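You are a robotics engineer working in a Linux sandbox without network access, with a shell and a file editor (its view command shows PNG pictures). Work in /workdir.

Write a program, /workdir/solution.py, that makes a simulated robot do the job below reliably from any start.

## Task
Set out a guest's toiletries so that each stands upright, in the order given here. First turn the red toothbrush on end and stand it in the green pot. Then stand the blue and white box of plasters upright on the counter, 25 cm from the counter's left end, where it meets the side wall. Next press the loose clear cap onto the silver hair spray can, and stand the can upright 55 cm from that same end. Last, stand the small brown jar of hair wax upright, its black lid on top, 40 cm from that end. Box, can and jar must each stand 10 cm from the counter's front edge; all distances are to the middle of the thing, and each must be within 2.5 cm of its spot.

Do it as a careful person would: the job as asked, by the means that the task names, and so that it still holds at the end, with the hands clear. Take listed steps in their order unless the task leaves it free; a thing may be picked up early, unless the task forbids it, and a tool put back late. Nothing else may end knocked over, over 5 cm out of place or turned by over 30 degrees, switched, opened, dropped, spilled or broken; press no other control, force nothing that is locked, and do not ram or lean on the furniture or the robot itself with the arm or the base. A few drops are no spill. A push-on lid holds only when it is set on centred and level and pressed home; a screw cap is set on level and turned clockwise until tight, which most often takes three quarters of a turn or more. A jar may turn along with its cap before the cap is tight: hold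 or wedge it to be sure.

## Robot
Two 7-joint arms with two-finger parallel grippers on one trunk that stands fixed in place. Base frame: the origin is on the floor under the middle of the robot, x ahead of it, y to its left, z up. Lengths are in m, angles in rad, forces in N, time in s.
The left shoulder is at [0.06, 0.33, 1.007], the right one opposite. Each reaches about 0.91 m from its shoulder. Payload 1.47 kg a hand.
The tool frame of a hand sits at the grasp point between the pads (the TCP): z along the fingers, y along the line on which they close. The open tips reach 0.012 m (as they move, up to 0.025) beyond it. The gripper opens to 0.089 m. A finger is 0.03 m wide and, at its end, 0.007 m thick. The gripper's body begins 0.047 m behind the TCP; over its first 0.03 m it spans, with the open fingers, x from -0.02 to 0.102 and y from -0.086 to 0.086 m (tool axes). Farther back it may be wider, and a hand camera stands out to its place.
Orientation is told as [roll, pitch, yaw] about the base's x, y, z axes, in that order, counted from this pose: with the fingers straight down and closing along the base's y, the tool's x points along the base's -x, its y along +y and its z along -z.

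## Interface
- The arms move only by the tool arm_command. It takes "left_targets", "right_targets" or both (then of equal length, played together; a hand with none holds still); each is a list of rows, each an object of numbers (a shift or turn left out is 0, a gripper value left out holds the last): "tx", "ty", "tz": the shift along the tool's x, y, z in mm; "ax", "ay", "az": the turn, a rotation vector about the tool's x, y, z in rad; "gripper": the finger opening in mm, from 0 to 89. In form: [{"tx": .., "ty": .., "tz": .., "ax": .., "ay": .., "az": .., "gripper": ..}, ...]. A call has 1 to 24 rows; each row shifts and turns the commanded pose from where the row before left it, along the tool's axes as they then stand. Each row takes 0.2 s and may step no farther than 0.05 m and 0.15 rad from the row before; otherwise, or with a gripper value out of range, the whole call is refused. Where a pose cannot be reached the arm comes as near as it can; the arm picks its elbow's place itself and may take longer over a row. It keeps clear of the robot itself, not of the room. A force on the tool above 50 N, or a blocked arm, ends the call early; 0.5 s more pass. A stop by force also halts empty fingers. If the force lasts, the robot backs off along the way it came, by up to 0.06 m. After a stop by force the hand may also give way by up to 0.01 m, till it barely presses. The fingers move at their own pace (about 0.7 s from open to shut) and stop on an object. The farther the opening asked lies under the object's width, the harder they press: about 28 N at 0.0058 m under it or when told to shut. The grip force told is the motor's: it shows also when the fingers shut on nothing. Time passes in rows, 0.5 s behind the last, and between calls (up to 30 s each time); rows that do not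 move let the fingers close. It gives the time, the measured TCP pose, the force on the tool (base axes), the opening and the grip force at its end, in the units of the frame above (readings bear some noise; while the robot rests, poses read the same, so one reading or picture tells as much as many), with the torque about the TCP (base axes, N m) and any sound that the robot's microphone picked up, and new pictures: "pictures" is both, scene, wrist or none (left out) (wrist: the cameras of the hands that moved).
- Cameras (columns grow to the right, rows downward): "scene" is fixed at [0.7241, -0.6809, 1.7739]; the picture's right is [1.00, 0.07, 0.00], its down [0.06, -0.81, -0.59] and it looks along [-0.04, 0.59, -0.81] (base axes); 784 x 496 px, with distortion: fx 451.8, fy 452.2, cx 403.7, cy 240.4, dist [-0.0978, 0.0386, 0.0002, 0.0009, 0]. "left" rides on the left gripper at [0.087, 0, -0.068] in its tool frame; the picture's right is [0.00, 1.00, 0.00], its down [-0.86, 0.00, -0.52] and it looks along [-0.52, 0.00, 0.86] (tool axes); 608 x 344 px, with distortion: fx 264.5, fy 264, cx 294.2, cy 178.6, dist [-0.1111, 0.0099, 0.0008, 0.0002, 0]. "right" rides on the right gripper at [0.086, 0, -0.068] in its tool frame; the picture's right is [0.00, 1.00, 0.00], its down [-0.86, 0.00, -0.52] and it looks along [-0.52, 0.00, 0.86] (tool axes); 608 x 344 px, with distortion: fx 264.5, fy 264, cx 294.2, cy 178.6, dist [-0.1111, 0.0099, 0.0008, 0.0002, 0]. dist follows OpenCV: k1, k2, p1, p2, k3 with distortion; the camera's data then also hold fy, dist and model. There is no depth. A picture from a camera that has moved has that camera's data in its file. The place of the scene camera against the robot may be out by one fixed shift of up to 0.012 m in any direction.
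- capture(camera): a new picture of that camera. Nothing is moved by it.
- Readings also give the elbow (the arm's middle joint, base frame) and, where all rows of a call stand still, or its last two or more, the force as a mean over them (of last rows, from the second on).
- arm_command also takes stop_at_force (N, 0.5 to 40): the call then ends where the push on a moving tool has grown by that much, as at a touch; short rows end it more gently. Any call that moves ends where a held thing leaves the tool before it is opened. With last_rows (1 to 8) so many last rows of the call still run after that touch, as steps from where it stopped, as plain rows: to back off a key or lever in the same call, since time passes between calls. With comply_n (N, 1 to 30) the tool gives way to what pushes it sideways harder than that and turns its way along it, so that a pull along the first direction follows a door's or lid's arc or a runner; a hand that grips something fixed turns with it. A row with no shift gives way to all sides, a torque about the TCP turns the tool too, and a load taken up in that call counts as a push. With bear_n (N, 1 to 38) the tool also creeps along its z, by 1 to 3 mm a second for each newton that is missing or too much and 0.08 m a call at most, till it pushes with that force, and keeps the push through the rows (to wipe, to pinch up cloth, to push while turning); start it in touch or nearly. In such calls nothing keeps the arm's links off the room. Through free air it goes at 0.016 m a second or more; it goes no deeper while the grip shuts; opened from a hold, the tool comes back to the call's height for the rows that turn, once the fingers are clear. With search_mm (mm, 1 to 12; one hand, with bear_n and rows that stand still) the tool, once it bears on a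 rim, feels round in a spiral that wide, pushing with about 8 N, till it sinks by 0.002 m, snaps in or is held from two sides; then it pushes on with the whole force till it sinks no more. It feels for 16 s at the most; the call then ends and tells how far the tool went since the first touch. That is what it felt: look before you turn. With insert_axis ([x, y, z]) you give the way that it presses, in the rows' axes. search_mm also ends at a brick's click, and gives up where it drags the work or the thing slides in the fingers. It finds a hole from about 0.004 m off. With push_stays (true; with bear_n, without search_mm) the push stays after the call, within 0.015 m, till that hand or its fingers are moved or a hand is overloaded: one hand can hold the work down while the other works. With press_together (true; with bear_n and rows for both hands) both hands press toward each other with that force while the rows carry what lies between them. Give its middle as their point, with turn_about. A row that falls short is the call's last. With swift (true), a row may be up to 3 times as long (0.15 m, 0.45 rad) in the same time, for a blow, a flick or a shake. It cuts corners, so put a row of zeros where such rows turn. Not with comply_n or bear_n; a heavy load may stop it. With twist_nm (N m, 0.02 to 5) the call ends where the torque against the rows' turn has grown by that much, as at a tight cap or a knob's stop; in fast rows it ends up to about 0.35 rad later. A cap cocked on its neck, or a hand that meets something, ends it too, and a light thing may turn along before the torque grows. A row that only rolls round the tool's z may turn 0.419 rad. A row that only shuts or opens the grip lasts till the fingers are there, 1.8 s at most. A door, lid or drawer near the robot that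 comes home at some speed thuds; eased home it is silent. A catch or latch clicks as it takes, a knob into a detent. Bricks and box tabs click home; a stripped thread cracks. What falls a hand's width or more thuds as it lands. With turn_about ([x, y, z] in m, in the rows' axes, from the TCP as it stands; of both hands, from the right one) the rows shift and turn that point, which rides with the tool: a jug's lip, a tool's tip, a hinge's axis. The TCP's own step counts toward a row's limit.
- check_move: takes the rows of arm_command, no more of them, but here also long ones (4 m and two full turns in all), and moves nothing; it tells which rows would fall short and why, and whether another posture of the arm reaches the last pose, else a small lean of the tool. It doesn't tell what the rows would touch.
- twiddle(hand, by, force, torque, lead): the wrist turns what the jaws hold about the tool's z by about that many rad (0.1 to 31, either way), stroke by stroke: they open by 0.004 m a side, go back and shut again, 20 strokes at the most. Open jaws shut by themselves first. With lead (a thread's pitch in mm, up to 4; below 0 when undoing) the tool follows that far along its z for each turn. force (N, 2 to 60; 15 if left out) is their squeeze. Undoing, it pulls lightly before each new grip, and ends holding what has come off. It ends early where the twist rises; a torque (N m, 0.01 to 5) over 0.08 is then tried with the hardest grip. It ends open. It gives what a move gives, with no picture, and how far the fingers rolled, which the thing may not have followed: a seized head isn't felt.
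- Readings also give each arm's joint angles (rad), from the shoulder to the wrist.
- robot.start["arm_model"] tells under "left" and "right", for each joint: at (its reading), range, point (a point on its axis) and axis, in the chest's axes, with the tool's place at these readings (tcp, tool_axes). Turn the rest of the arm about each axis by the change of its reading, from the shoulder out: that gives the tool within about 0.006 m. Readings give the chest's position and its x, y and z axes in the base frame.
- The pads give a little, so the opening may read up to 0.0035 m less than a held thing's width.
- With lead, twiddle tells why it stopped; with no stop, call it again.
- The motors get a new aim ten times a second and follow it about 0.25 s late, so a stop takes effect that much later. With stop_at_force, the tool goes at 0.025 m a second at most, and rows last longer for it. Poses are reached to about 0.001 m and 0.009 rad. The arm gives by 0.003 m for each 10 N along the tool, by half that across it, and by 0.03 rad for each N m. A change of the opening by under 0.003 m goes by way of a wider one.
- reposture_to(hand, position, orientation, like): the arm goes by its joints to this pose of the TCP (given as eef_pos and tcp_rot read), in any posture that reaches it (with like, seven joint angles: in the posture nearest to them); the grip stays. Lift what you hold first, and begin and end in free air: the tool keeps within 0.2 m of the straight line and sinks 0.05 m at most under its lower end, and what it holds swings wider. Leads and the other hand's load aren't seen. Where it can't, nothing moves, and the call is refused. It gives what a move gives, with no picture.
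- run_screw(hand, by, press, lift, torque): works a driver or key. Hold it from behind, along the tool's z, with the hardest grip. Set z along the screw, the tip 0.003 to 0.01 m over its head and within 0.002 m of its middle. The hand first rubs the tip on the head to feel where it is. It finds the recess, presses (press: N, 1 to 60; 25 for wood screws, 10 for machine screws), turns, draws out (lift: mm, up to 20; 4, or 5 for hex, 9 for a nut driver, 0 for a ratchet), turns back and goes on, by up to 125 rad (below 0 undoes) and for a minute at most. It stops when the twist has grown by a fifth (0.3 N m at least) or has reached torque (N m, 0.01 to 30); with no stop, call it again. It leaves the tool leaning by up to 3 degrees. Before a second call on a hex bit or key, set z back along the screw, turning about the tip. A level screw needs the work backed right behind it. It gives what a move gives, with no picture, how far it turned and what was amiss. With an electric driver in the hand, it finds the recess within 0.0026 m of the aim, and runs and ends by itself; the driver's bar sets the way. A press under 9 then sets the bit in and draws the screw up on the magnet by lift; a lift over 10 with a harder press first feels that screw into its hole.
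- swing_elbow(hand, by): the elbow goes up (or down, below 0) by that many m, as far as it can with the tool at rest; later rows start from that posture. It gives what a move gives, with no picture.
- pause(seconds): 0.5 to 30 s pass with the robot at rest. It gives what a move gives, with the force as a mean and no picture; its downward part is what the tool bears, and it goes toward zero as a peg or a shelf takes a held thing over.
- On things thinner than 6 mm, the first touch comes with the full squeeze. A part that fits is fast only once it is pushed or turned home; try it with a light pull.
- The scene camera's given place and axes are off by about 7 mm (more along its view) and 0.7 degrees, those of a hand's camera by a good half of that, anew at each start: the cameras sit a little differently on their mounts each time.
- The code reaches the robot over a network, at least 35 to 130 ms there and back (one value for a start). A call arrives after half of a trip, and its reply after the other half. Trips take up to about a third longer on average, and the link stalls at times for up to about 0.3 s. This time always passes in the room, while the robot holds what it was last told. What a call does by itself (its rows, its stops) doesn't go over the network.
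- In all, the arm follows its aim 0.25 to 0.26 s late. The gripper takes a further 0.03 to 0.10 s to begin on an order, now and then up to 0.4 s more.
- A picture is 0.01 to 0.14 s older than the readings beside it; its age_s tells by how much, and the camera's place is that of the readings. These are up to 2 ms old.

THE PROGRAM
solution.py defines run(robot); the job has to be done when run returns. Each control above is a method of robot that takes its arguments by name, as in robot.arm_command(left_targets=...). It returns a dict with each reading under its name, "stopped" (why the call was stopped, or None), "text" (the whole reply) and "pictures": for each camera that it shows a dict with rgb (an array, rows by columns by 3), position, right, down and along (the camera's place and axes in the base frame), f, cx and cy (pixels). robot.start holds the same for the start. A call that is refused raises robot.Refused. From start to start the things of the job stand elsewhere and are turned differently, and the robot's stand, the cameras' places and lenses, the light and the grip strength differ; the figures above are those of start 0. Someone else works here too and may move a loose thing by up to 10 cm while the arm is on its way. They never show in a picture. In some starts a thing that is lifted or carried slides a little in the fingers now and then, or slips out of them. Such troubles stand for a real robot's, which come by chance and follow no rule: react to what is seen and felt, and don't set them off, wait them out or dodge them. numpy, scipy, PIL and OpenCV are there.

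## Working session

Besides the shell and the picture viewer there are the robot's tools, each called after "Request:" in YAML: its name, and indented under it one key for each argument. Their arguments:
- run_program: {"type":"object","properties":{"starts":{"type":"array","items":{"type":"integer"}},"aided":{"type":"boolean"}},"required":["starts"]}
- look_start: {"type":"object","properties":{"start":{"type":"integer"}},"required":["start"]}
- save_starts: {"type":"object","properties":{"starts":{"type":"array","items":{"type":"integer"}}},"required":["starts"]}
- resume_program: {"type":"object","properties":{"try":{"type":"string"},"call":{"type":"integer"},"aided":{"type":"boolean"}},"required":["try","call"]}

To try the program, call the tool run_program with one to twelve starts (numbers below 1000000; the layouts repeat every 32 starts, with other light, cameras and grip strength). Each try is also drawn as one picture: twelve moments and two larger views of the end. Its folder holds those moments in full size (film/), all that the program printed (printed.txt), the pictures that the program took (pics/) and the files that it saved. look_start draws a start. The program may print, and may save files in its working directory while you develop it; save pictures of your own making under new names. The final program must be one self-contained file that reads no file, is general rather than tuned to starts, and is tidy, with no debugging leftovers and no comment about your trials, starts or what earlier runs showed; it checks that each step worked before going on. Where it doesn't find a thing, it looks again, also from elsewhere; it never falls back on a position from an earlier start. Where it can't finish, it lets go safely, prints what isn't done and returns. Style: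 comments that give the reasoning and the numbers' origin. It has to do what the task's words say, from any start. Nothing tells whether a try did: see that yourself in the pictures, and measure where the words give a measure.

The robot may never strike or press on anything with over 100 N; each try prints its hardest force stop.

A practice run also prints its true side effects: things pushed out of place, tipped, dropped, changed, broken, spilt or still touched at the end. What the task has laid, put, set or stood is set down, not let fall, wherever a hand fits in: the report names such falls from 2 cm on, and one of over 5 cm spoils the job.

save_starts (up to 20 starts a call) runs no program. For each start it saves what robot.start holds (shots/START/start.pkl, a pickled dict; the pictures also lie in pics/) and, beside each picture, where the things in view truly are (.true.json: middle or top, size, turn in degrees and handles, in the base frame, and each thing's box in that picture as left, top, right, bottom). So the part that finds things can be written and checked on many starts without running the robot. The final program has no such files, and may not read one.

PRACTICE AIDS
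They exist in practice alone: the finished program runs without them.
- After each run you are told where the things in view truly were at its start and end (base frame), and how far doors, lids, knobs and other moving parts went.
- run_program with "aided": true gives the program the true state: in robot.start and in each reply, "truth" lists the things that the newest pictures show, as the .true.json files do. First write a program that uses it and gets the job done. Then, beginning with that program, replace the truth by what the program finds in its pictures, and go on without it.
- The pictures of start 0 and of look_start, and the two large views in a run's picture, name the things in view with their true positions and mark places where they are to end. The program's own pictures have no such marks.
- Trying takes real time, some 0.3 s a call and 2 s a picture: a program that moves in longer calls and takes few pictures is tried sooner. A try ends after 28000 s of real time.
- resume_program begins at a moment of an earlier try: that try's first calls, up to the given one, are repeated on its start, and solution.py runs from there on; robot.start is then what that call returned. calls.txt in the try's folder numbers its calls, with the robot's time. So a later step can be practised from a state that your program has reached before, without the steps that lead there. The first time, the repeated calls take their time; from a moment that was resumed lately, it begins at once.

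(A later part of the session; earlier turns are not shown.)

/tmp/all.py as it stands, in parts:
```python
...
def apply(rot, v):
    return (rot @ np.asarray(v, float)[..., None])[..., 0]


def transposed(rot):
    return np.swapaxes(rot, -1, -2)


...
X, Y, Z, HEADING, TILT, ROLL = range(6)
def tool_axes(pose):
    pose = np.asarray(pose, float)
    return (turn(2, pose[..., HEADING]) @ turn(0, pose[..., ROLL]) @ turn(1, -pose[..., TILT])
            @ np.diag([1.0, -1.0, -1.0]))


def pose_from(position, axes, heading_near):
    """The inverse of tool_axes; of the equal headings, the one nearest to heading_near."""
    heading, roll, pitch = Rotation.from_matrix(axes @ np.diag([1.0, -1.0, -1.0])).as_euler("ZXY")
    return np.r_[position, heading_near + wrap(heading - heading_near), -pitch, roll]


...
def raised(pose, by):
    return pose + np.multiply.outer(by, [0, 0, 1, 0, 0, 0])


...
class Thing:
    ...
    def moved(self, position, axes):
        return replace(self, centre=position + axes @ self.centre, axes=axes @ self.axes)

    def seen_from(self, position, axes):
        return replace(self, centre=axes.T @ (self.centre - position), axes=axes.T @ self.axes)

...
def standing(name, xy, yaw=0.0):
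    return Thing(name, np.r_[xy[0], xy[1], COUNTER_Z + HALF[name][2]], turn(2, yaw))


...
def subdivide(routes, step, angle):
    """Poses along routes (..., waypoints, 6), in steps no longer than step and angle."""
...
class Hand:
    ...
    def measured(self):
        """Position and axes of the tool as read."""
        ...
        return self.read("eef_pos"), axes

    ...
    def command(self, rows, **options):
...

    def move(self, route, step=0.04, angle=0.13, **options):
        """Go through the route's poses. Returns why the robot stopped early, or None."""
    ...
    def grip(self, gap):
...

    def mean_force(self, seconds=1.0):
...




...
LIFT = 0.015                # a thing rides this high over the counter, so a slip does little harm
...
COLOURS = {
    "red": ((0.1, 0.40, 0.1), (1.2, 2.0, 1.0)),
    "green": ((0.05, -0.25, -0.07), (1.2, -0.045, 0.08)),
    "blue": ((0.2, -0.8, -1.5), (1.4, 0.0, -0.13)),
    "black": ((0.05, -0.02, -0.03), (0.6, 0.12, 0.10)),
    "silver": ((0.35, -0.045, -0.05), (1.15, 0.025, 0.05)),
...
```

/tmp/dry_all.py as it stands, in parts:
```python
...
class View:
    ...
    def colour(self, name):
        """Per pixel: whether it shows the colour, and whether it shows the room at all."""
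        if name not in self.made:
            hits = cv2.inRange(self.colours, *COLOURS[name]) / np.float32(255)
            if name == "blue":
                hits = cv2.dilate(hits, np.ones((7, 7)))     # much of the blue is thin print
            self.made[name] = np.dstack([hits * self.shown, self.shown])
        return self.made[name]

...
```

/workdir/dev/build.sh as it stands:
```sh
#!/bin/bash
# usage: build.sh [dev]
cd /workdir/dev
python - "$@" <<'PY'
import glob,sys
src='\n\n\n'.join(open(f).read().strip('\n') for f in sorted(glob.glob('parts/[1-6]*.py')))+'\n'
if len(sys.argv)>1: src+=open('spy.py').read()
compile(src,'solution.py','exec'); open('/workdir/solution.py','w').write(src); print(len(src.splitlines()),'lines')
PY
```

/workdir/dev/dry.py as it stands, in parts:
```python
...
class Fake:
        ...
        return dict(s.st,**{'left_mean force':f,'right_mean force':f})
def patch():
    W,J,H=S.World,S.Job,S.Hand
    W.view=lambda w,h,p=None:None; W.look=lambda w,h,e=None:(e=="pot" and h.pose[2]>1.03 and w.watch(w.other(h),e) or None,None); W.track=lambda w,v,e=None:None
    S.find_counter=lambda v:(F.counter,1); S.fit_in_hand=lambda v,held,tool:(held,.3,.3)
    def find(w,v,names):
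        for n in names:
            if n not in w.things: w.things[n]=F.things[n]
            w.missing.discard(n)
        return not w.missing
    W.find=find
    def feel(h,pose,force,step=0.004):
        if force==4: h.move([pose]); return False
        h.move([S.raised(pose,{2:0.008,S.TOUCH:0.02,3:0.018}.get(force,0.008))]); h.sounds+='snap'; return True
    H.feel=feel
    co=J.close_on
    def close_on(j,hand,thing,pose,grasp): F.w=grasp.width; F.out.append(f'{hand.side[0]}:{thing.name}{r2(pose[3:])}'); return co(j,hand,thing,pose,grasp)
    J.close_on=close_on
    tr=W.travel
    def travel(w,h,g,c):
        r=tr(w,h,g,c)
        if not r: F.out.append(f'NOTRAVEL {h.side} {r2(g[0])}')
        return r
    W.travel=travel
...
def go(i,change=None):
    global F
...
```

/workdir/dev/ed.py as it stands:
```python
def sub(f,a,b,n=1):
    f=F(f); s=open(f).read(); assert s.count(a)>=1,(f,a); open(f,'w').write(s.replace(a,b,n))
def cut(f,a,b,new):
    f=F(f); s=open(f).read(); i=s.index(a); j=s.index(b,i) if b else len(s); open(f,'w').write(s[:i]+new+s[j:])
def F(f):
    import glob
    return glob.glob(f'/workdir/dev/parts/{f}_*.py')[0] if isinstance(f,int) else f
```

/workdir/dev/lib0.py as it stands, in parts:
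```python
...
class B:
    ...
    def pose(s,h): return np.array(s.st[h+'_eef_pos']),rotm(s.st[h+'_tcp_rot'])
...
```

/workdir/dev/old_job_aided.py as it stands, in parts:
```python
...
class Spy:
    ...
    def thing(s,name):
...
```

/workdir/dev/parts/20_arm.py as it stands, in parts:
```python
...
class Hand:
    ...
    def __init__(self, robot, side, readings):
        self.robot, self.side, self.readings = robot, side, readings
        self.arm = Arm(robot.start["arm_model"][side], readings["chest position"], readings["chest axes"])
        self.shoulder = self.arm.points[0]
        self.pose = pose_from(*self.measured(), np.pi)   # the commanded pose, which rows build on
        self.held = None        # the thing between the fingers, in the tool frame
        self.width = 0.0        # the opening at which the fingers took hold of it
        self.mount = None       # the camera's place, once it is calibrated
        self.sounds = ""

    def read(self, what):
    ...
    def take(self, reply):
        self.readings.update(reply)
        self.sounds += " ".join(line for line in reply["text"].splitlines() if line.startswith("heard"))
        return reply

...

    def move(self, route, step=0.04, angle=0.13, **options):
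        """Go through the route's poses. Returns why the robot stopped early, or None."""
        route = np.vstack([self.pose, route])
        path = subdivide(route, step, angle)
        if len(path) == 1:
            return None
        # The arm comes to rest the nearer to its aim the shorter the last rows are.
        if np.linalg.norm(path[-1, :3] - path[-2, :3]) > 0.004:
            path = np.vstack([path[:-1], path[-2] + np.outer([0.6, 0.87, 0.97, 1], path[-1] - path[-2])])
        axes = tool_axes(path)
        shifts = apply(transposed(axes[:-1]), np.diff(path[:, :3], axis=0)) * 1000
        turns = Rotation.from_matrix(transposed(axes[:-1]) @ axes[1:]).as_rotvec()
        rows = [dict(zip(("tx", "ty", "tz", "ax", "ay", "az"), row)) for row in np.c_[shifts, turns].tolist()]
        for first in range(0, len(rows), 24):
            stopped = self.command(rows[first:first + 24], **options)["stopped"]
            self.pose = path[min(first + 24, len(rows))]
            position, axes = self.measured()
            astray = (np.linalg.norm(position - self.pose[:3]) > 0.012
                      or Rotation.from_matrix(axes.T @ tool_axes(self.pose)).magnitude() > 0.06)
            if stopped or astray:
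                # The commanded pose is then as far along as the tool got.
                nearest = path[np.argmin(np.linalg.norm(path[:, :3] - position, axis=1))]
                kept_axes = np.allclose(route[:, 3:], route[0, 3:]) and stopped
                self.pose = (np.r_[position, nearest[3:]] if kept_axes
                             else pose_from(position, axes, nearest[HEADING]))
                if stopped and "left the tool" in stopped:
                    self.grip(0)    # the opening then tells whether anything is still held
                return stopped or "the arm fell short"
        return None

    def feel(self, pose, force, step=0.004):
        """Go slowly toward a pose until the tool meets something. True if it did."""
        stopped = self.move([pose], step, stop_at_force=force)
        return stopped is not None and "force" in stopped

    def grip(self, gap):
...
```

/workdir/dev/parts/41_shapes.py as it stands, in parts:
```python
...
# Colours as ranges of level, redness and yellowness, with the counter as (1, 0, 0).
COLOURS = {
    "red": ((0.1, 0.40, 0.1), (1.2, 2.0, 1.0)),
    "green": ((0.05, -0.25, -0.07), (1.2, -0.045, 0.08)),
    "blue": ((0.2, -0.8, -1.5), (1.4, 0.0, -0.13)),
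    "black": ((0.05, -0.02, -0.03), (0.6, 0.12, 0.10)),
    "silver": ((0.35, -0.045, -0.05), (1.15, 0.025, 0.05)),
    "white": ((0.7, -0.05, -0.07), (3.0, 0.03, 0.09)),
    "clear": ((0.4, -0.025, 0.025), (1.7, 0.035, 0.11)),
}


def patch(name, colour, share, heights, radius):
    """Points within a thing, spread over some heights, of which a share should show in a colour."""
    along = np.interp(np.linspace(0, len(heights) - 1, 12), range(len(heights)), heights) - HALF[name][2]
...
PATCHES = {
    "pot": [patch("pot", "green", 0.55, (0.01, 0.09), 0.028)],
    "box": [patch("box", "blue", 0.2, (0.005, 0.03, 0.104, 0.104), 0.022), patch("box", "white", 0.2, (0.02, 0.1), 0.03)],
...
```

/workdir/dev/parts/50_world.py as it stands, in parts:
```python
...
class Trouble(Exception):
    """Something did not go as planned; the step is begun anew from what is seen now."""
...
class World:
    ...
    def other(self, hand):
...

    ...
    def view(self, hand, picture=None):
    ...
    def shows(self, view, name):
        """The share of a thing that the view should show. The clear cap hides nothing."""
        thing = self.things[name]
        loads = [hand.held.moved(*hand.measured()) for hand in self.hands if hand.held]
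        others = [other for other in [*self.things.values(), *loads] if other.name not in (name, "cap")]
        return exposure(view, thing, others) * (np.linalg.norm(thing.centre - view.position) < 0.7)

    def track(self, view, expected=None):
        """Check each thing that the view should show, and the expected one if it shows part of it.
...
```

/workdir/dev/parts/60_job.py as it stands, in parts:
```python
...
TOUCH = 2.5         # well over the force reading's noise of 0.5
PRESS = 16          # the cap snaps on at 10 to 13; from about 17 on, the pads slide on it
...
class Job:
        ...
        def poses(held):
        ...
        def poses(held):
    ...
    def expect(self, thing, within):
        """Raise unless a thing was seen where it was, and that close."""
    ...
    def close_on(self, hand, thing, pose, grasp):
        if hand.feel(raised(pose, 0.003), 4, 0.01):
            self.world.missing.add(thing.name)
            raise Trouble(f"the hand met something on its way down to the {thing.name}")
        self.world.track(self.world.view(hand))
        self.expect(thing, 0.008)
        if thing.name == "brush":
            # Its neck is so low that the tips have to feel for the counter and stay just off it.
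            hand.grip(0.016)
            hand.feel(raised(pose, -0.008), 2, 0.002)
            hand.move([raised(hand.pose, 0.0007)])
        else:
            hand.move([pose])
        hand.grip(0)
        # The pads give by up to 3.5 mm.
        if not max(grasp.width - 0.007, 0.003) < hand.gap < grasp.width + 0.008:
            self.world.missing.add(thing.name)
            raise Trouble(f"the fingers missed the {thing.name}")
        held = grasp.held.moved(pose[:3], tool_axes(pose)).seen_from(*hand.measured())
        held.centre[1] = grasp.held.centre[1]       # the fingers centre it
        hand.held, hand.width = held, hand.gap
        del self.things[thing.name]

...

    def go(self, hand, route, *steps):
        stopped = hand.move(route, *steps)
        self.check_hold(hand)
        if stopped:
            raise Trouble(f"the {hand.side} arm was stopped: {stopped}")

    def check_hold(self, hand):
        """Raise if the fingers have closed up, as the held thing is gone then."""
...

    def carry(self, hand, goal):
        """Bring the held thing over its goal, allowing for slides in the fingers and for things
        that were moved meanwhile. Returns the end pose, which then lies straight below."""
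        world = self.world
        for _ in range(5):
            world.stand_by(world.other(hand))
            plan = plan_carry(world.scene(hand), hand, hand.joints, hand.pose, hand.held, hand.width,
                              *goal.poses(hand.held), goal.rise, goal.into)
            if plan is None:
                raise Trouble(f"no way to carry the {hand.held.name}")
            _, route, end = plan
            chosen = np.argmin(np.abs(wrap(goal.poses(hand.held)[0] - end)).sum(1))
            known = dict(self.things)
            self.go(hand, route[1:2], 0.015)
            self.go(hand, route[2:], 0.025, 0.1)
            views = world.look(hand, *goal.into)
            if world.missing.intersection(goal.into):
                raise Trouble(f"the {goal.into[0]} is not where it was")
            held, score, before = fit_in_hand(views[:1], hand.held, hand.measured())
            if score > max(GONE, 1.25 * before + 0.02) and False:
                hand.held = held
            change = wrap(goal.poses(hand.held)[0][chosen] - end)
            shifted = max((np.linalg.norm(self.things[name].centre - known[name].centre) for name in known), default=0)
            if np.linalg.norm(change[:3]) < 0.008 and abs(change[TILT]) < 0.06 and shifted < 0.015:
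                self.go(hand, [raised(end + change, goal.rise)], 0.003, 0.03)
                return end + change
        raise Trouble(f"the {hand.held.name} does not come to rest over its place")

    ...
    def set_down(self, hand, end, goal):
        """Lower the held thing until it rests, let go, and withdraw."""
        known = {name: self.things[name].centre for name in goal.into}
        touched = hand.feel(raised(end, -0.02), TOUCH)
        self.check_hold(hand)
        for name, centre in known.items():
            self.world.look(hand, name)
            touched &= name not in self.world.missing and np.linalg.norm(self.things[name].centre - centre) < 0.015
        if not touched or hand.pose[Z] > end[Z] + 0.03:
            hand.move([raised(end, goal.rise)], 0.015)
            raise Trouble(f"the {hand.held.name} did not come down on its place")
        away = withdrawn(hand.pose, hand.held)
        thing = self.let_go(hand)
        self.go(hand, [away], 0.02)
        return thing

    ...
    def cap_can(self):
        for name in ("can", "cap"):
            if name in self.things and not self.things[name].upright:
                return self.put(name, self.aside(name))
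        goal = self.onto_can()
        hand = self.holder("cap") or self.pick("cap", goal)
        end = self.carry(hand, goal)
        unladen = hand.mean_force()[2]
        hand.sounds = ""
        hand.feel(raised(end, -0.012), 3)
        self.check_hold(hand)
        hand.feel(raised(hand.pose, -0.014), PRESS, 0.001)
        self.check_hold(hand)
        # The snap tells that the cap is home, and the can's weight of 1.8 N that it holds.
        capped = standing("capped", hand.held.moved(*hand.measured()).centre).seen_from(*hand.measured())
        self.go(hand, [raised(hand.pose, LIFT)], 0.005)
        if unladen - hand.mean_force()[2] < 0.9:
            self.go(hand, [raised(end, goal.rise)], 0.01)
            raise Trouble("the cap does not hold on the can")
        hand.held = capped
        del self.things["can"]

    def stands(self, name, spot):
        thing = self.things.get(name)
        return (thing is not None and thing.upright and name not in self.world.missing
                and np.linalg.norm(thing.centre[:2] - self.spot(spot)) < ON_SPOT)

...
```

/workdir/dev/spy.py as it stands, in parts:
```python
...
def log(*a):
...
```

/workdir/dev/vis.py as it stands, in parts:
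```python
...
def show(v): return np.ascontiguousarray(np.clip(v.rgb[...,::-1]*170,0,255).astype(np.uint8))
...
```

```bash
cd /workdir && cat > dev/lg.sh <<'EOF'
#!/bin/bash
# lg.sh run from to : log without routine fits
awk -v a=${2:-0} -v b=${3:-9999} '{n=substr($0,2,3)+0; if(n>=a && n<=b) print}' /workdir/runs/$1/log.txt | grep -v "${4:-fit n=1 v=1\|  view }" | sed 's/up \[0.0, 0.0, 1.0\] x \[1.0, 0.0, 0.0\] //; s/ \+/ /g' | cut -c1-210
EOF
chmod +x dev/lg.sh; dev/lg.sh 012_start41 9 200 | grep -v 'no way'; echo; dev/lg.sh 012_start42 60 200
```

```text
[ 9 35.8] plan_pick right brush [0.51, -0.36, 0.84, 1.86, 0.0, 0.0] 2.7s
[ 16 47.0] fit n=520 v=1 d=0.15 s=0.55 brush [498.1, -329.3, 823.0] up [0.27, -0.96, 0.0] x [0.0, -0.0, -1.0] err [0.1, -2.3, -1.0] tilt 0 yaw -74.0
[ 18 51.6] feel 4 False short of aim [0.2, -0.8, 1.3] F [0.5, -0.1, 0.4] gap 0.0236
[ 21 54.4] feel 2 True short of aim [0.0, -0.6, 7.0] F [-0.8, 0.3, 0.3] gap 0.0159
[ 23 56.2] holding brush 0.0099 err [0.7, -2.4, -1.0] tilt 0 yaw -74.0
[ 29 68.3] fit n=729 v=1 d=0.54 s=0.41 pot [611.6, -355.7, 866.0] err [-1.4, 5.3, 0.0] tilt 0 yaw -141.0
[ 29 68.3] inhand s=0.29 before=0.23 shift [14.5, -0.0, -7.8] turn -0.457 | old err [1.1, -1.5, 2.0] tilt 80 yaw -62.0 | new err [-4.0, 7.2, -11.0] tilt 80 yaw -62.0
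[ 29 68.3] carried to [0.62, -0.37, 0.95, 2.09, -1.4, 0.0] 0.0099 2.6s
[ 31 76.3] feel 2.5 True short of aim [1.0, -1.3, 21.2] F [0.0, -1.0, -0.5] gap 0.0099
[ 33 76.3] fit n=729 v=1 d=0.07 s=0.16 pot [611.8, -360.0, 866.0] err [-1.2, 1.0, 0.0] tilt 0 yaw -141.0
[ 34 76.3] fit n=729 v=1 d=0.54 s=0.15 pot [608.8, -355.4, 866.0] err [-4.2, 5.6, 0.0] tilt 0 yaw -141.0
[ 35 80.9] !! TROUBLE the brush did not come down on its place
[ 40 93.7] inhand s=0.33 before=0.22 shift [18.1, 0.0, -13.2] turn -0.320 | old err [1.0, -2.2, -1.6] tilt 3 yaw -75.0 | new err [-3.8, 15.4, 11.5] tilt 3 yaw -75.0
[ 40 93.7] carried to [0.55, -0.48, 0.84, 1.83, -0.0, 0.0] 0.0099 3.1s
[ 41 96.5] feel 2.5 True short of aim [-0.1, 0.5, 20.2] F [-0.1, -0.2, 0.5] gap 0.0099
[ 42 97.5] let go brush [539.1, -446.9, 823.1] up [0.26, -0.97, 0.0] x [0.0, -0.0, -1.0] err [0.1, -1.9, -0.9] tilt 0 yaw -75.0
[ 45 99.3] fit n=702 v=1 d=0.16 s=0.57 brush [538.0, -444.6, 823.0] up [0.25, -0.97, -0.0] x [-0.0, 0.0, -1.0] err [-1.0, 0.4, -1.0] tilt 0 yaw -75.0
[ 45 99.3] !! find missing {'pot'}
[ 49 108.3] fit n=6036 v=2 d=0.41 s=0.39 pot [614.5, -359.2, 866.0] err [1.5, 1.8, 0.0] tilt 0 yaw -141.0
[ 49 108.3] plan_pick right brush [0.55, -0.48, 0.84, 1.82, 0.0, 0.0] 2.8s
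[ 56 119.9] fit n=636 v=1 d=0.15 s=0.58 brush [538.8, -447.2, 823.0] up [0.25, -0.97, -0.0] x [-0.0, 0.0, -1.0] err [-0.2, -2.2, -1.0] tilt 0 yaw -75.0
[ 58 124.8] feel 4 False short of aim [0.5, -0.9, 0.8] F [-0.6, 0.2, 0.5] gap 0.0235
[ 61 127.6] feel 2 True short of aim [0.4, 0.1, 7.0] F [0.1, -0.4, 0.9] gap 0.0157
[ 63 129.4] holding brush 0.0097 err [-0.1, -0.6, -2.0] tilt 0 yaw -76.0
[ 70 142.3] fit n=729 v=1 d=0.55 s=0.46 pot [610.5, -355.6, 866.0] err [-2.5, 5.4, 0.0] tilt 0 yaw -141.0
[ 70 142.3] inhand s=0.33 before=0.22 shift [-1.8, 0.0, -1.0] turn -0.267 | old err [1.8, -1.3, 0.2] tilt 80 yaw -28.0 | new err [1.2, -0.9, 2.1] tilt 80 yaw -28.0
[ 70 142.3] carried to [0.62, -0.36, 0.96, 2.62, -1.4, 0.0] 0.0097 2.0s
[ 72 150.2] feel 2.5 True short of aim [1.5, -0.8, 19.3] F [-0.3, 0.0, -0.4] gap 0.0097
[ 74 150.2] fit n=729 v=1 d=0.12 s=0.10 pot [591.8, -432.8, 866.0] err [-21.2, -71.8, 0.0] tilt 0 yaw -141.0
[ 75 152.0] let go brush [634.2, -370.8, 916.2] up [0.14, -0.08, 0.99] x [0.86, -0.49, -0.16] err [-1.8, 0.2, 0.2] tilt 77 yaw -26.0
[ 80 164.2] fit n=729 v=1 d=0.40 s=0.12 pot [609.0, -346.2, 866.0] err [-4.0, 14.8, 0.0] tilt 0 yaw -141.0
[ 80 164.2] fit n=6036 v=1 d=0.44 s=0.03 brush [665.8, -319.2, 823.0] up [0.47, 0.88, 0.0] x [0.0, 0.0, -1.0] err [29.8, 51.8, -93.0] tilt 77 yaw -26.0
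[ 80 164.2] inpot s=0.40 brush [639.4, -371.1, 914.3] up [0.21, -0.11, 0.97] x [-0.0, 0.99, 0.11] err [3.4, -0.1, -1.7] tilt 77 yaw -26.0
[ 80 164.2] !! find missing {'pot'}
[ 84 169.8] fit n=6036 v=2 d=0.41 s=0.27 pot [612.0, -358.4, 866.0] err [-1.0, 2.6, 0.0] tilt 0 yaw -141.0
[ 85 175.0] plan_pick left box [0.48, 0.39, 0.91, 5.6, -0.17, 0.0] 2.2s
[ 92 186.2] fit n=437 v=1 d=0.19 s=0.45 box [481.2, 391.8, 868.5] up [0.0, 0.0, 1.0] x [0.77, -0.64, 0.0] err [-0.8, 0.8, 0.5] tilt 0 yaw -40.0
[ 94 191.4] feel 4 False short of aim [0.5, 1.0, 2.3] F [0.2, 0.2, -0.4] gap 0.056
[ 97 193.9] holding box 0.0253 err [-0.5, 1.2, -0.5] tilt 0 yaw -40.0
[101 199.2] inhand s=0.39 before=0.06 shift [-9.8, -0.0, 27.8] turn 0.050 | old err [-0.4, -8.5, 17.1] tilt 0 yaw -90.0 | new err [-0.4, 6.0, -8.5] tilt 0 yaw -90.0
[101 199.2] carried to [0.53, 0.23, 0.91, 4.71, -0.17, 0.0] 0.0253 0.9s
[102 201.0] feel 2.5 True short of aim [-0.1, 0.3, 37.6] F [-1.0, 0.6, 1.7] gap 0.0253
[103 202.2] let go box [530.8, 233.4, 886.1] up [-0.0, -0.01, 1.0] x [0.0, -1.0, -0.0] err [-0.2, -9.6, 18.1] tilt 0 yaw -90.0
[106 204.0] fit n=643 v=1 d=0.20 s=0.44 box [530.5, 242.1, 868.5] up [0.0, -0.0, 1.0] x [0.02, -1.0, -0.0] err [-0.5, -0.9, 0.5] tilt 0 yaw -90.0
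[106 204.0] plan_pick left cap [0.63, 0.18, 0.86, 5.24, 0.21, 0.0] 12.8s
[113 224.4] fit n=668 v=1 d=0.18 s=0.35 cap [630.2, 179.4, 846.0] err [0.2, -0.6, 0.0] tilt 0 yaw -90.0
[115 229.2] feel 4 False short of aim [-0.1, -0.1, 0.0] F [0.2, 0.7, 0.5] gap 0.0823
[118 232.1] holding cap 0.0512 err [-0.0, -1.0, -0.0] tilt 0 yaw -90.0
[122 238.8] fit n=729 v=1 d=0.26 s=0.32 can [606.3, -110.1, 918.5] err [0.3, -0.1, 8.5] tilt 0 yaw -179.0
[122 238.8] inhand s=0.13 before=0.03 shift [-2.3, 0.0, -4.9] turn 0.043 | old err [2.3, -1.6, -5.0] tilt 1 yaw -73.0 | new err [0.0, 0.7, -0.7] tilt 1 yaw -73.0
[123 240.8] carried to [0.61, -0.11, 1.01, 5.5, 0.21, 0.0] 0.0509 1.2s
[124 242.5] mean force [-0.02, 0.02, -0.1]
[125 247.2] feel 3 True short of aim [0.1, -1.1, 7.8] F [0.2, -0.3, -0.1] gap 0.0509
[126 250.7] heard: snap
[126 250.7] feel 16 False short of aim [1.3, -0.8, 12.6] F [-0.2, 0.9, 14.1] gap 0.0509
[127 252.4] !! TROUBLE the left arm was stopped: the arm fell short
[129 283.4] !! stop: stopped in row 14 (left hand): the force on the tool passed its limit at 65 N (the readings are from after the stop); the commanded pose is now the measured one
[129 283.4] !! TROUBLE the left arm was stopped: stopped in row 14 (left hand): the force on the tool passed its limit at 65 N (the readings are from after the stop); the commanded pose is now the measured one
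[130 284.5] feel 2.5 True short of aim [-0.4, 0.2, 172.5] F [-0.9, -0.2, 0.3] gap 0.0514
[131 285.7] let go cap [515.8, -182.8, 973.1] up [-0.03, 0.04, 1.0] x [0.7, 0.71, -0.0] err [5.8, 2.2, -23.9] tilt 0 yaw -41.0
[132 287.6] END pot [612.0, -358.4, 866.0] err [-1.0, 2.6, 0.0] tilt 0 yaw -141.0
[132 287.6] END jar [629.3, 79.4, 852.0] err [-0.7, -0.6, 2.0] tilt 0 yaw -90.0
[132 287.6] END can [606.2, -110.2, 918.5] err [96.2, 74.8, 8.5] tilt 0 yaw -147.0
[132 287.6] END brush [636.9, -370.2, 914.3] up [0.21, -0.11, 0.97] x [0.0, 0.99, 0.11] err [0.9, 0.8, -1.7] tilt 77 yaw -26.0
[132 287.6] END box [530.5, 242.3, 868.5] up [0.0, -0.0, 1.0] x [0.02, -1.0, -0.0] err [-0.5, -0.7, 0.5] tilt 0 yaw -90.0
[132 287.6] END cap [515.8, -182.8, 973.1] up [-0.03, 0.04, 1.0] x [0.7, 0.71, -0.0] err [5.8, 2.2, -23.9] tilt 0 yaw -41.0

[ 62 125.7] fit n=619 v=1 d=0.19 s=0.42 box [478.5, 334.2, 868.5] up [-0.0, 0.0, 1.0] x [0.0, -1.0, -0.0] err [0.5, -2.8, 0.5] tilt 0 yaw -90.0
[ 62 125.7] plan_pick left cap [0.58, 0.28, 0.86, 8.12, 0.21, 0.0] 14.5s
[ 69 147.4] fit n=659 v=1 d=0.18 s=0.36 cap [579.9, 280.4, 846.0] err [-0.1, 0.4, 0.0] tilt 0 yaw -90.0
[ 71 152.1] feel 4 False short of aim [-0.3, -0.3, 0.3] F [-0.7, 0.4, 0.6] gap 0.0819
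[ 74 154.8] holding cap 0.0517 err [0.1, 0.3, 0.0] tilt 0 yaw -90.0
[ 79 167.7] fit n=729 v=1 d=0.51 s=0.00 jar [519.0, 292.4, 852.0] err [-61.0, 112.4, 2.0] tilt 0 yaw -90.0
[ 79 167.7] fit n=729 v=1 d=0.26 s=0.31 can [621.2, -20.8, 918.5] err [0.2, 1.2, 8.5] tilt 0 yaw 98.0
[ 79 167.7] inhand s=0.22 before=0.20 shift [-2.0, 0.0, 0.4] turn 0.003 | old err [0.4, -1.8, -0.3] tilt 0 yaw 93.0 | new err [-0.1, -0.0, -1.1] tilt 0 yaw 93.0
[ 80 169.5] carried to [0.62, -0.02, 1.01, 4.97, 0.21, 0.0] 0.051 1.6s
[ 81 171.1] mean force [0.06, 0.13, 0.0]
[ 82 175.6] feel 3 True short of aim [-0.0, -1.1, 13.6] F [0.0, -0.1, 0.5] gap 0.051
[ 83 178.9] heard: snap
[ 83 178.9] feel 16 False short of aim [0.3, -0.8, 12.3] F [-1.6, -0.8, 13.2] gap 0.051
[ 84 180.7] !! TROUBLE the left arm was stopped: the arm fell short
[ 86 187.6] !! stop: stopped in row 16 (left hand): the force on the tool passed its limit at 59 N (the readings are from after the stop); the commanded pose is now the measured one
[ 86 187.6] !! TROUBLE the left arm was stopped: stopped in row 16 (left hand): the force on the tool passed its limit at 59 N (the readings are from after the stop); the commanded pose is now the measured one
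[ 87 188.7] feel 2.5 True short of aim [-0.2, 0.0, 171.5] F [-0.4, 0.0, -1.7] gap 0.0515
[ 88 189.8] let go cap [526.5, -81.6, 971.7] up [-0.04, 0.02, 1.0] x [-0.71, -0.71, -0.02] err [8.5, -5.6, -25.3] tilt 0 yaw 140.0
[ 89 191.6] !! find missing {'jar', 'cap'}
[ 93 196.9] fit n=6044 v=2 d=0.52 s=0.11 cap [772.9, 134.6, 846.0] err [254.9, 210.6, -151.0] tilt 0 yaw 140.0
[ 93 196.9] fit n=6044 v=2 d=0.50 s=0.28 cap [735.5, 132.1, 842.0] up [-0.1, -0.99, 0.0] x [-0.0, -0.0, -1.0] err [217.5, 208.1, -155.0] tilt 0 yaw 140.0
[ 93 196.9] fit n=6002 v=2 d=0.47 s=0.54 jar [578.7, 180.5, 852.0] err [-1.3, 0.5, 2.0] tilt 0 yaw -90.0
[ 93 196.9] plan_pick left cap None 0.0s
[ 94 203.4] plan_pick right cap None 0.0s
[ 94 203.4] END pot [560.0, -305.3, 866.0] err [4.0, -0.3, 0.0] tilt 0 yaw -171.0
[ 94 203.4] END jar [578.7, 180.5, 852.0] err [-1.3, 0.5, 2.0] tilt 0 yaw -90.0
[ 94 203.4] END can [621.2, -20.8, 918.5] err [103.2, 55.2, 8.5] tilt 0 yaw 145.0
[ 94 203.4] END brush [565.2, -281.6, 913.2] up [0.08, 0.27, 0.96] x [0.0, 0.96, -0.27] err [-0.8, 0.4, -1.8] tilt 74 yaw 74.0
[ 94 203.4] END box [478.0, 337.6, 868.5] up [-0.0, 0.0, 1.0] x [-0.03, -1.0, -0.0] err [0.0, 0.6, 0.5] tilt 0 yaw -90.0
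[ 94 203.4] END cap [735.5, 132.1, 842.0] up [-0.1, -0.99, 0.0] x [-0.0, -0.0, -1.0] err [217.5, 208.1, -155.0] tilt 0 yaw 140.0
```

```bash
cd /workdir && grep -h 'touch at\|pressed True\|pressed False' runs/00[67]*/log.txt | cut -c1-150; grep -h 'feel 3 \|feel 16\|mean force' runs/012_start4[34]/log.txt; dev/lg.sh 012_start42 75 79 xxx; dev/lg.sh 012_start41 72 80 xxx | grep view;  dev/lg.sh 012_start41 31 34 xxx | grep view; dev/lg.sh 012_start41 99 101 xxx | grep view; dev/lg.sh 012_start43 9 24
```

```text
  touch at [-0.1  0.   1.9]
  pressed False [-0.1  0.  -6.1] [-1.4  0.7  8.5] 
  touch at [-1.6 -0.9  0.9]
  pressed False [-1.6 -0.9 -7.1] [-0.8  0.5 11.1] heard: snap
  touch at [0.6 0.2 1.4]
  pressed True [ 0.5 -0.6  0.3] [0.3 0.1 0.1] heard: snap
  touch at [0.1 0.1 1.4]
  pressed True [ 0.4 -0.5  0.1] [ 0.4 -1.   0.1] heard: snap
  touch at [-0.6 -0.7  1.5]
  pressed True [ 0.8 -2.   0.3] [-0.8  0.   1.2] heard: snap
  touch at [-0.1  0.9  1.4]
  pressed True [ 0.4  0.5 -0.1] [-0.7  0.1 -0.2] heard: snap
  touch at [ 0.1  0.4 -1.3]
  pressed True [ 0.   0.  -2.9] [-1.2  0.   1.1] heard: snap
[105  197.6]    mean force [-0.02, -0.01, -0.05]
[106  201.9]    feel 3 True short of aim [-0.5, -0.1, 13.2] F [-0.8, 0.4, 0.0] gap 0.0514
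[107  205.3]    feel 16 True short of aim [0.0, 0.5, 12.5] F [0.5, -0.3, 0.0] gap 0.0514
[109  208.6]    mean force [-0.06, -0.15, -1.85]
[ 83  159.1]    mean force [-0.05, -0.15, -0.22]
[ 84  163.6]    feel 3 True short of aim [0.9, 1.1, 12.9] F [0.9, -0.1, 0.6] gap 0.051
[ 85  166.9]    feel 16 True short of aim [-0.5, -1.1, 13.0] F [-0.6, 0.5, 0.6] gap 0.051
[ 87  170.2]    mean force [0.13, 0.04, -1.88]
[ 77 167.7] view left 30 [0.62, -0.02, 1.08, 4.97, 0.21, 0.0]
[ 78 167.7] view right 31 [0.35, -0.41, 1.21, -1.84, -0.5, 0.0]
[ 79 167.7] fit n=1 v=1 d=0.50 s=0.37 pot [558.2, -300.0, 866.0] err [2.2, 5.0, 0.0] tilt 0 yaw -171.0
[ 79 167.7] fit n=1 v=1 d=0.42 s=0.01 jar [578.9, 181.2, 852.0] err [-1.1, 1.2, 2.0] tilt 0 yaw -90.0
[ 79 167.7] fit n=729 v=1 d=0.51 s=0.00 jar [519.0, 292.4, 852.0] err [-61.0, 112.4, 2.0] tilt 0 yaw -90.0
[ 79 167.7] fit n=1 v=1 d=0.26 s=0.31 can [621.2, -20.8, 918.5] err [0.2, 1.2, 8.5] tilt 0 yaw 98.0
[ 79 167.7] fit n=729 v=1 d=0.26 s=0.31 can [621.2, -20.8, 918.5] err [0.2, 1.2, 8.5] tilt 0 yaw 98.0
[ 79 167.7] inhand s=0.22 before=0.20 shift [-2.0, 0.0, 0.4] turn 0.003 | old err [0.4, -1.8, -0.3] tilt 0 yaw 93.0 | new err [-0.1, -0.0, -1.1] tilt 0 yaw 93.0
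[ 72 150.2] view right 30 [0.62, -0.36, 0.96, 2.62, -1.4, 0.0]
[ 73 150.2] view left 31 [0.43, -0.04, 1.12, 8.38, -0.53, 0.0]
[ 79 164.2] view right 32 [0.58, -0.36, 1.16, -0.0, 0.5, 0.0]
[ 31 76.3] view right 13 [0.62, -0.37, 0.95, 2.09, -1.4, 0.0]
[ 32 76.3] view left 14 [0.51, -0.0, 1.12, 8.12, -0.53, 0.0]
[ 33 76.3] view left 15 [0.51, -0.0, 1.12, 8.12, -0.53, 0.0]
[ 99 199.2] view left 40 [0.53, 0.23, 0.93, 4.71, -0.17, 0.0]
[100 199.2] view right 41 [0.36, -0.42, 1.21, -1.96, -0.45, 0.0]
[ 9 34.2] plan_pick right brush [0.56, -0.29, 0.84, -1.03, 0.0, 0.0] 2.9s
[ 16 44.3] fit n=729 v=1 d=0.15 s=0.56 brush [581.6, -314.4, 823.0] up [-0.51, 0.86, 0.0] x [-0.0, 0.0, -1.0] err [-1.4, 1.6, -1.0] tilt 0 yaw 121.0
[ 18 48.7] feel 4 False short of aim [-1.5, 0.1, 1.0] F [-0.5, -1.1, -0.4] gap 0.0247
[ 21 51.3] feel 2 True short of aim [-1.0, -0.1, 6.9] F [0.6, 0.6, 0.7] gap 0.0156
[ 23 52.9] !! TROUBLE the fingers missed the brush
```

```bash
cd /workdir/dev && python lv.py 012_start42:30 012_start41:32,14,40,31 012_start43:9; python - <<'EOF'
from lv import *
L=log('012_start43')
for e in L[8:12]: print(e['n'],e['cam'],e['state']['right_finger_gap'],e['state']['right_eef_pos'],e['truth']['toothbrush'])
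EOF
sed -n '18,27p' /workdir/runs/012_start43/calls.txt | cut -c1-250
```

```text
16 left 0.0247 [0.5626, -0.2864, 0.8919] {'name': 'toothbrush', 'centre': [0.583, -0.316, 0.824], 'size': [0.19, 0.015, 0.017], 'yaw': 121.0, 'tilt': 0, 'foot_top_z': [0.816, 0.833], 'handles': [[0.602, -0.349, 0.82]]}
19 right 0.0247 [0.5623, -0.2842, 0.8464] {'name': 'toothbrush', 'centre': [0.524, -0.292, 0.824], 'size': [0.19, 0.015, 0.017], 'yaw': 122.0, 'tilt': 0, 'foot_top_z': [0.816, 0.833], 'handles': [[0.544, -0.324, 0.82]]}
27 right 0.024 [0.4821, -0.2169, 1.1617] {'name': 'toothbrush', 'centre': [0.524, -0.292, 0.824], 'size': [0.19, 0.015, 0.017], 'yaw': 122.0, 'tilt': 0, 'foot_top_z': [0.816, 0.833], 'handles': [[0.544, -0.324, 0.82]]}
29 right 0.024 [0.4822, -0.4161, 1.1611] {'name': 'toothbrush', 'centre': [0.524, -0.292, 0.824], 'size': [0.19, 0.015, 0.017], 'yaw': 122.0, 'tilt': 0, 'foot_top_z': [0.816, 0.833], 'handles': [[0.544, -0.324, 0.82]]}
18 48.7 s arm_command
19 48.7 s capture
20 49.8 s arm_command
21 51.3 s arm_command
22 52.0 s arm_command
23 52.9 s arm_command
24 53.9 s arm_command
25 55.6 s arm_command
26 59.6 s arm_command
27 59.7 s capture
```

View /tmp/v.png

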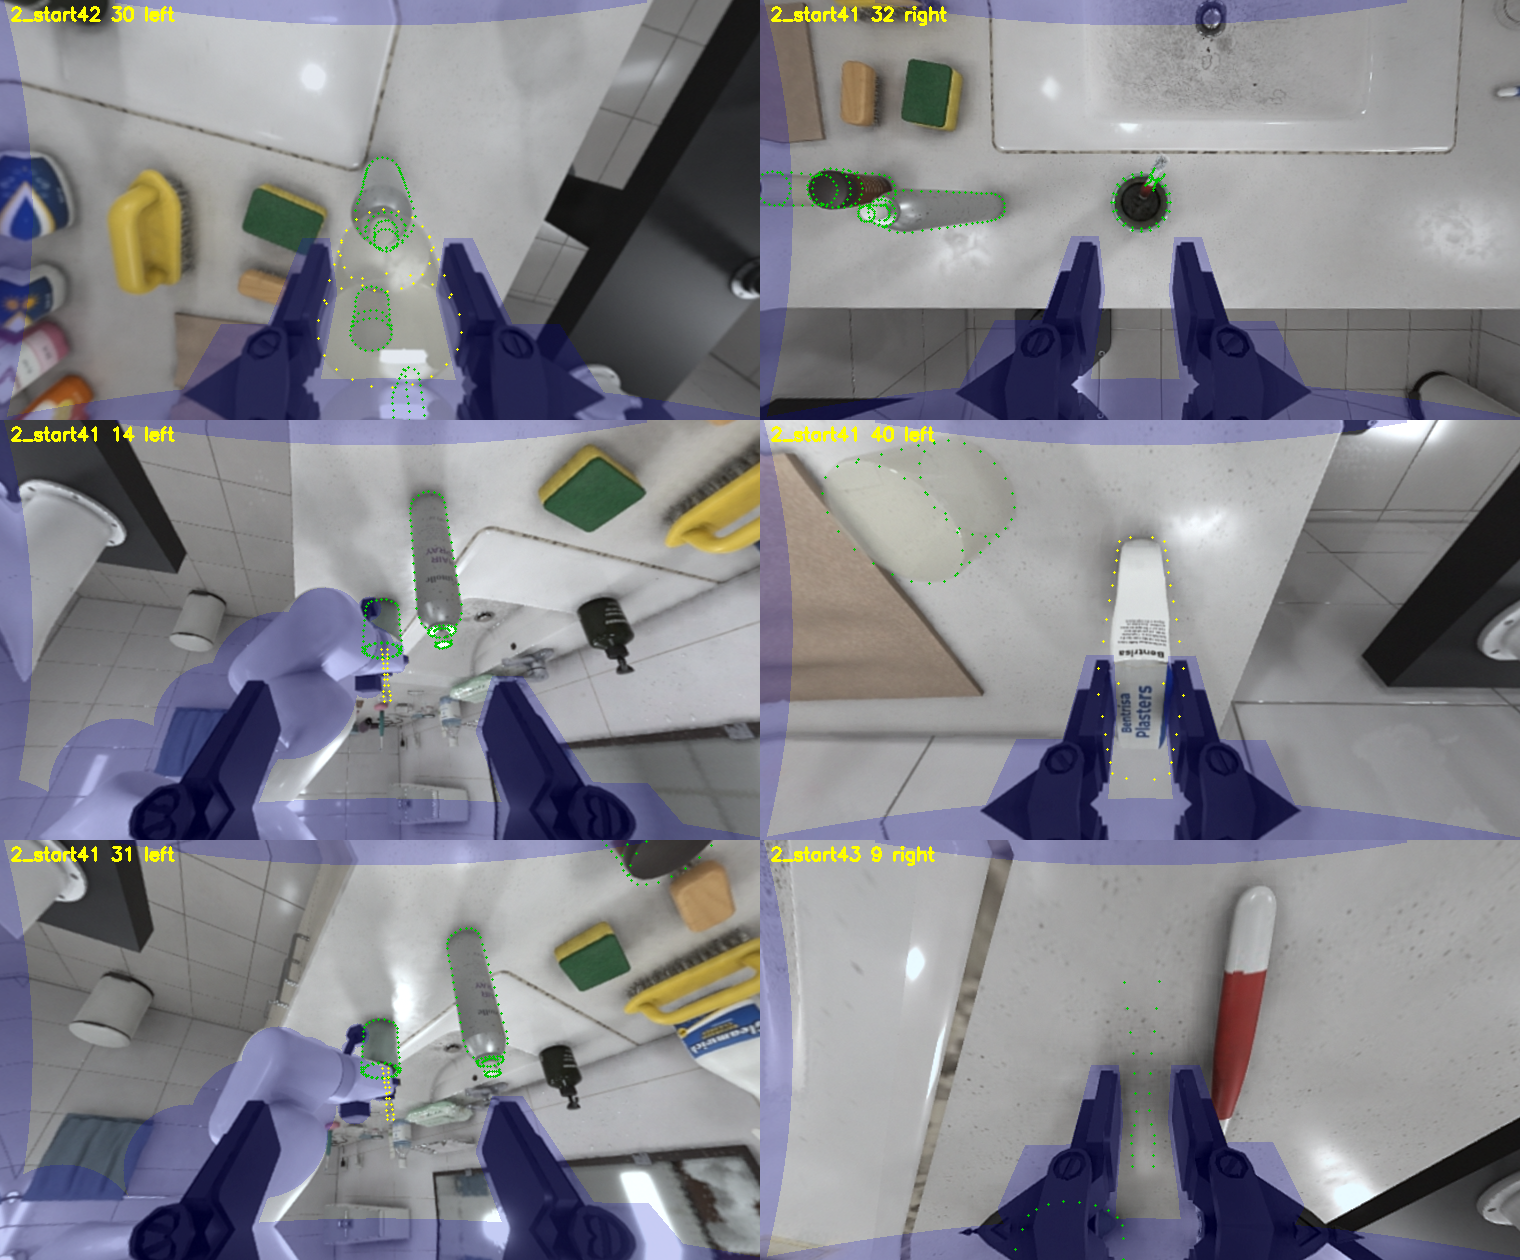

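```bash
cd /workdir/dev && export OMP_NUM_THREADS=1 OPENBLAS_NUM_THREADS=1 && python - <<'EOF'
from ed import *
cut(20,'    def move(self, route','    def feel(','''    def move(self, route, step=0.04, angle=0.13, **options):
        """Go through the route's poses. Returns why the robot stopped early, or None."""
        route = np.vstack([self.pose, route])
        path = subdivide(route, step, angle)
        if len(path) == 1:
            return None
        # The arm comes to rest the nearer to its aim the shorter the last rows are.
        if np.linalg.norm(path[-1, :3] - path[-2, :3]) > 0.004:
            path = np.vstack([path[:-1], path[-2] + np.outer([0.6, 0.87, 0.97, 1], path[-1] - path[-2])])
        for first in range(0, len(path) - 1, 24):
            stopped = self.play(path[first:first + 25], **options)
            position, axes = self.measured()
            reached = pose_from(position, axes, path[np.argmin(np.linalg.norm(path[:, :3] - position, axis=1)), HEADING])
            if stopped:
                # The robot's commanded pose is now the measured one.
                self.pose = reached
                if "left the tool" in stopped:
                    self.grip(0)    # the opening then tells whether anything is still held
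                return stopped
            # Under a push of 16 N the arm may give by 15 mm; more means that the pose is out of reach.
            if np.linalg.norm((reached - self.pose) * [1, 1, 1, 0.2, 0.2, 0.2]) > 0.025:
                self.play(subdivide(np.array([self.pose, reached]), 0.04, 0.13)[:25])
                return "the arm fell short"
        return None

    def play(self, path, **options):
        """One call's worth of poses, the first of them the commanded pose as it stands."""
        axes = tool_axes(path)
        shifts = apply(transposed(axes[:-1]), np.diff(path[:, :3], axis=0)) * 1000
        turns = Rotation.from_matrix(transposed(axes[:-1]) @ axes[1:]).as_rotvec()
        rows = [dict(zip(("tx", "ty", "tz", "ax", "ay", "az"), row)) for row in np.c_[shifts, turns].tolist()]
        self.pose = path[-1]
        return self.command(rows, **options)["stopped"]

''')
sub(40,'''            hits = cv2.inRange(self.colours, *COLOURS[name]) / np.float32(255)
''','''            hits = np.any([cv2.inRange(self.colours, *span) for span in COLOURS[name]], axis=0).astype(np.float32)
''')
cut(41,'COLOURS = {','def patch','''COLOURS = {
    "red": [((0.1, 0.40, 0.1), (1.2, 2.0, 1.0))],
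    # The pot's inside is too dark to look green.
    "green": [((0.05, -0.25, -0.07), (1.2, -0.045, 0.08)), ((0.04, -0.25, 0.03), (0.28, 0.03, 0.2))],
    "blue": [((0.2, -0.8, -1.5), (1.4, 0.0, -0.13))],
    "black": [((0.05, -0.02, -0.03), (0.6, 0.12, 0.10))],
    "silver": [((0.35, -0.045, -0.05), (1.15, 0.025, 0.05))],
    "white": [((0.7, -0.05, -0.07), (3.0, 0.03, 0.09))],
    "clear": [((0.4, -0.025, 0.025), (1.7, 0.035, 0.11))],
}


''')
sub(41,'patch("pot", "green", 0.55,','patch("pot", "green", 0.7,')
sub(50,'''        """The share of a thing that the view should show. The clear cap hides nothing."""''','''        """The share of a thing that the view should show. The can shows through the clear cap."""''')
sub(50,'''if other.name not in (name, "cap")]''','''
                  if other.name != name and (name, other.name) != ("can", "cap")]''')
sub(50,'*loads] \n','*loads]\n')
sub(60,'''        self.world.track(self.world.view(hand))
        self.expect(thing, 0.008)''','''        self.world.track(self.world.view(hand), thing.name)
        self.expect(thing, 0.008)''')
sub(60,'''    def go(self, hand, route, *steps):
        stopped = hand.move(route, *steps)''','''    def go(self, hand, route, *steps, **options):
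        stopped = hand.move(route, *steps, **options)''')
sub(60,'''            self.go(hand, route[2:], 0.025, 0.1)
''','''            if route[-2, Z] > route[-1, Z] + 0.005:
                self.go(hand, route[2:-1], 0.025, 0.1)
                self.go(hand, route[-1:], 0.025, stop_at_force=6)
            else:
                self.go(hand, route[2:], 0.025, 0.1)
''')
sub(60,''' + 0.02) and False:''',''' + 0.02) and held.name != "brush":''')
cut(60,'        known = {name: self.things[name].centre for name in goal.into}','        if not touched or','''        touched = hand.feel(raised(end, -0.03), TOUCH)
        self.check_hold(hand)
        for name in goal.into:
            # The last chance to see that it was moved meanwhile.
            centre = self.things[name].centre
            self.world.track(self.world.view(self.world.other(hand)), name)
            touched &= name not in self.world.missing and np.linalg.norm(self.things[name].centre - centre) < 0.015
''')
cut(60,'        hand.sounds = ""','    def stands(','''        touched = hand.feel(raised(end, -0.025), 3)
        self.check_hold(hand)
        # The cap first meets the can 2 mm above its seat. Far higher up, it is on the dome or the button.
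        if touched and hand.pose[Z] < end[Z] + 0.015:
            hand.feel(raised(hand.pose, -0.022), PRESS, 0.001)
            self.check_hold(hand)
        # The cap is home if the can's weight of 1.8 N comes up with it.
        position, axes = hand.measured()
        capped = standing("capped", hand.held.moved(position, axes).centre).seen_from(position, axes)
        hand.move([raised(hand.pose, position[Z] + LIFT - hand.pose[Z])], 0.005)
        if unladen - hand.mean_force()[2] > 0.9:
            hand.held = capped
            del self.things["can"]
        else:
            self.go(hand, [raised(end, goal.rise)], 0.01)
            raise Trouble("the cap does not hold on the can")

''')
sub(20,'''        self.sounds = ""
''','')
sub(20,'''        self.sounds += " ".join(line for line in reply["text"].splitlines() if line.startswith("heard"))
''','')
sub('dry.py',"h.sounds+='snap'; ","")
sub('dry.py',"{2:0.008,S.TOUCH:0.02,3:0.018}.get(force,0.008)","{2:0.008,S.TOUCH:0.03,3:0.027}.get(force,0.02)")
sub('dry.py',"W.track=lambda w,v,e=None:None","W.track=lambda w,v,e=None:set(w.things)")
EOF
grep -n 'commanded pose' /workdir/runs/*/log.txt | cut -d: -f3- | sed 's/.*stopped in row [0-9]*//' | sort | uniq -c | cut -c1-250; python dry.py 3; ./build.sh dev
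```

```text
      2  (left hand): the force on the tool passed its limit at 59 N (the readings are from after the stop); the commanded pose is now the measured one
      2  (left hand): the force on the tool passed its limit at 65 N (the readings are from after the stop); the commanded pose is now the measured one
      2  (right hand): the force on the tool passed its limit at 53 N (the readings are from after the stop); the commanded pose is now the measured one
      6  (right hand): the held thing left the tool; the commanded pose is now the measured one
3 ok rows 565 23s r:brush[1.57, 0.0, 0.0] l:box[5.59, -0.35, 0.16] l:cap[5.24, 0.0, 0.0] l:jar[4.97, 0.0, 0.0] 
1761 lines
```

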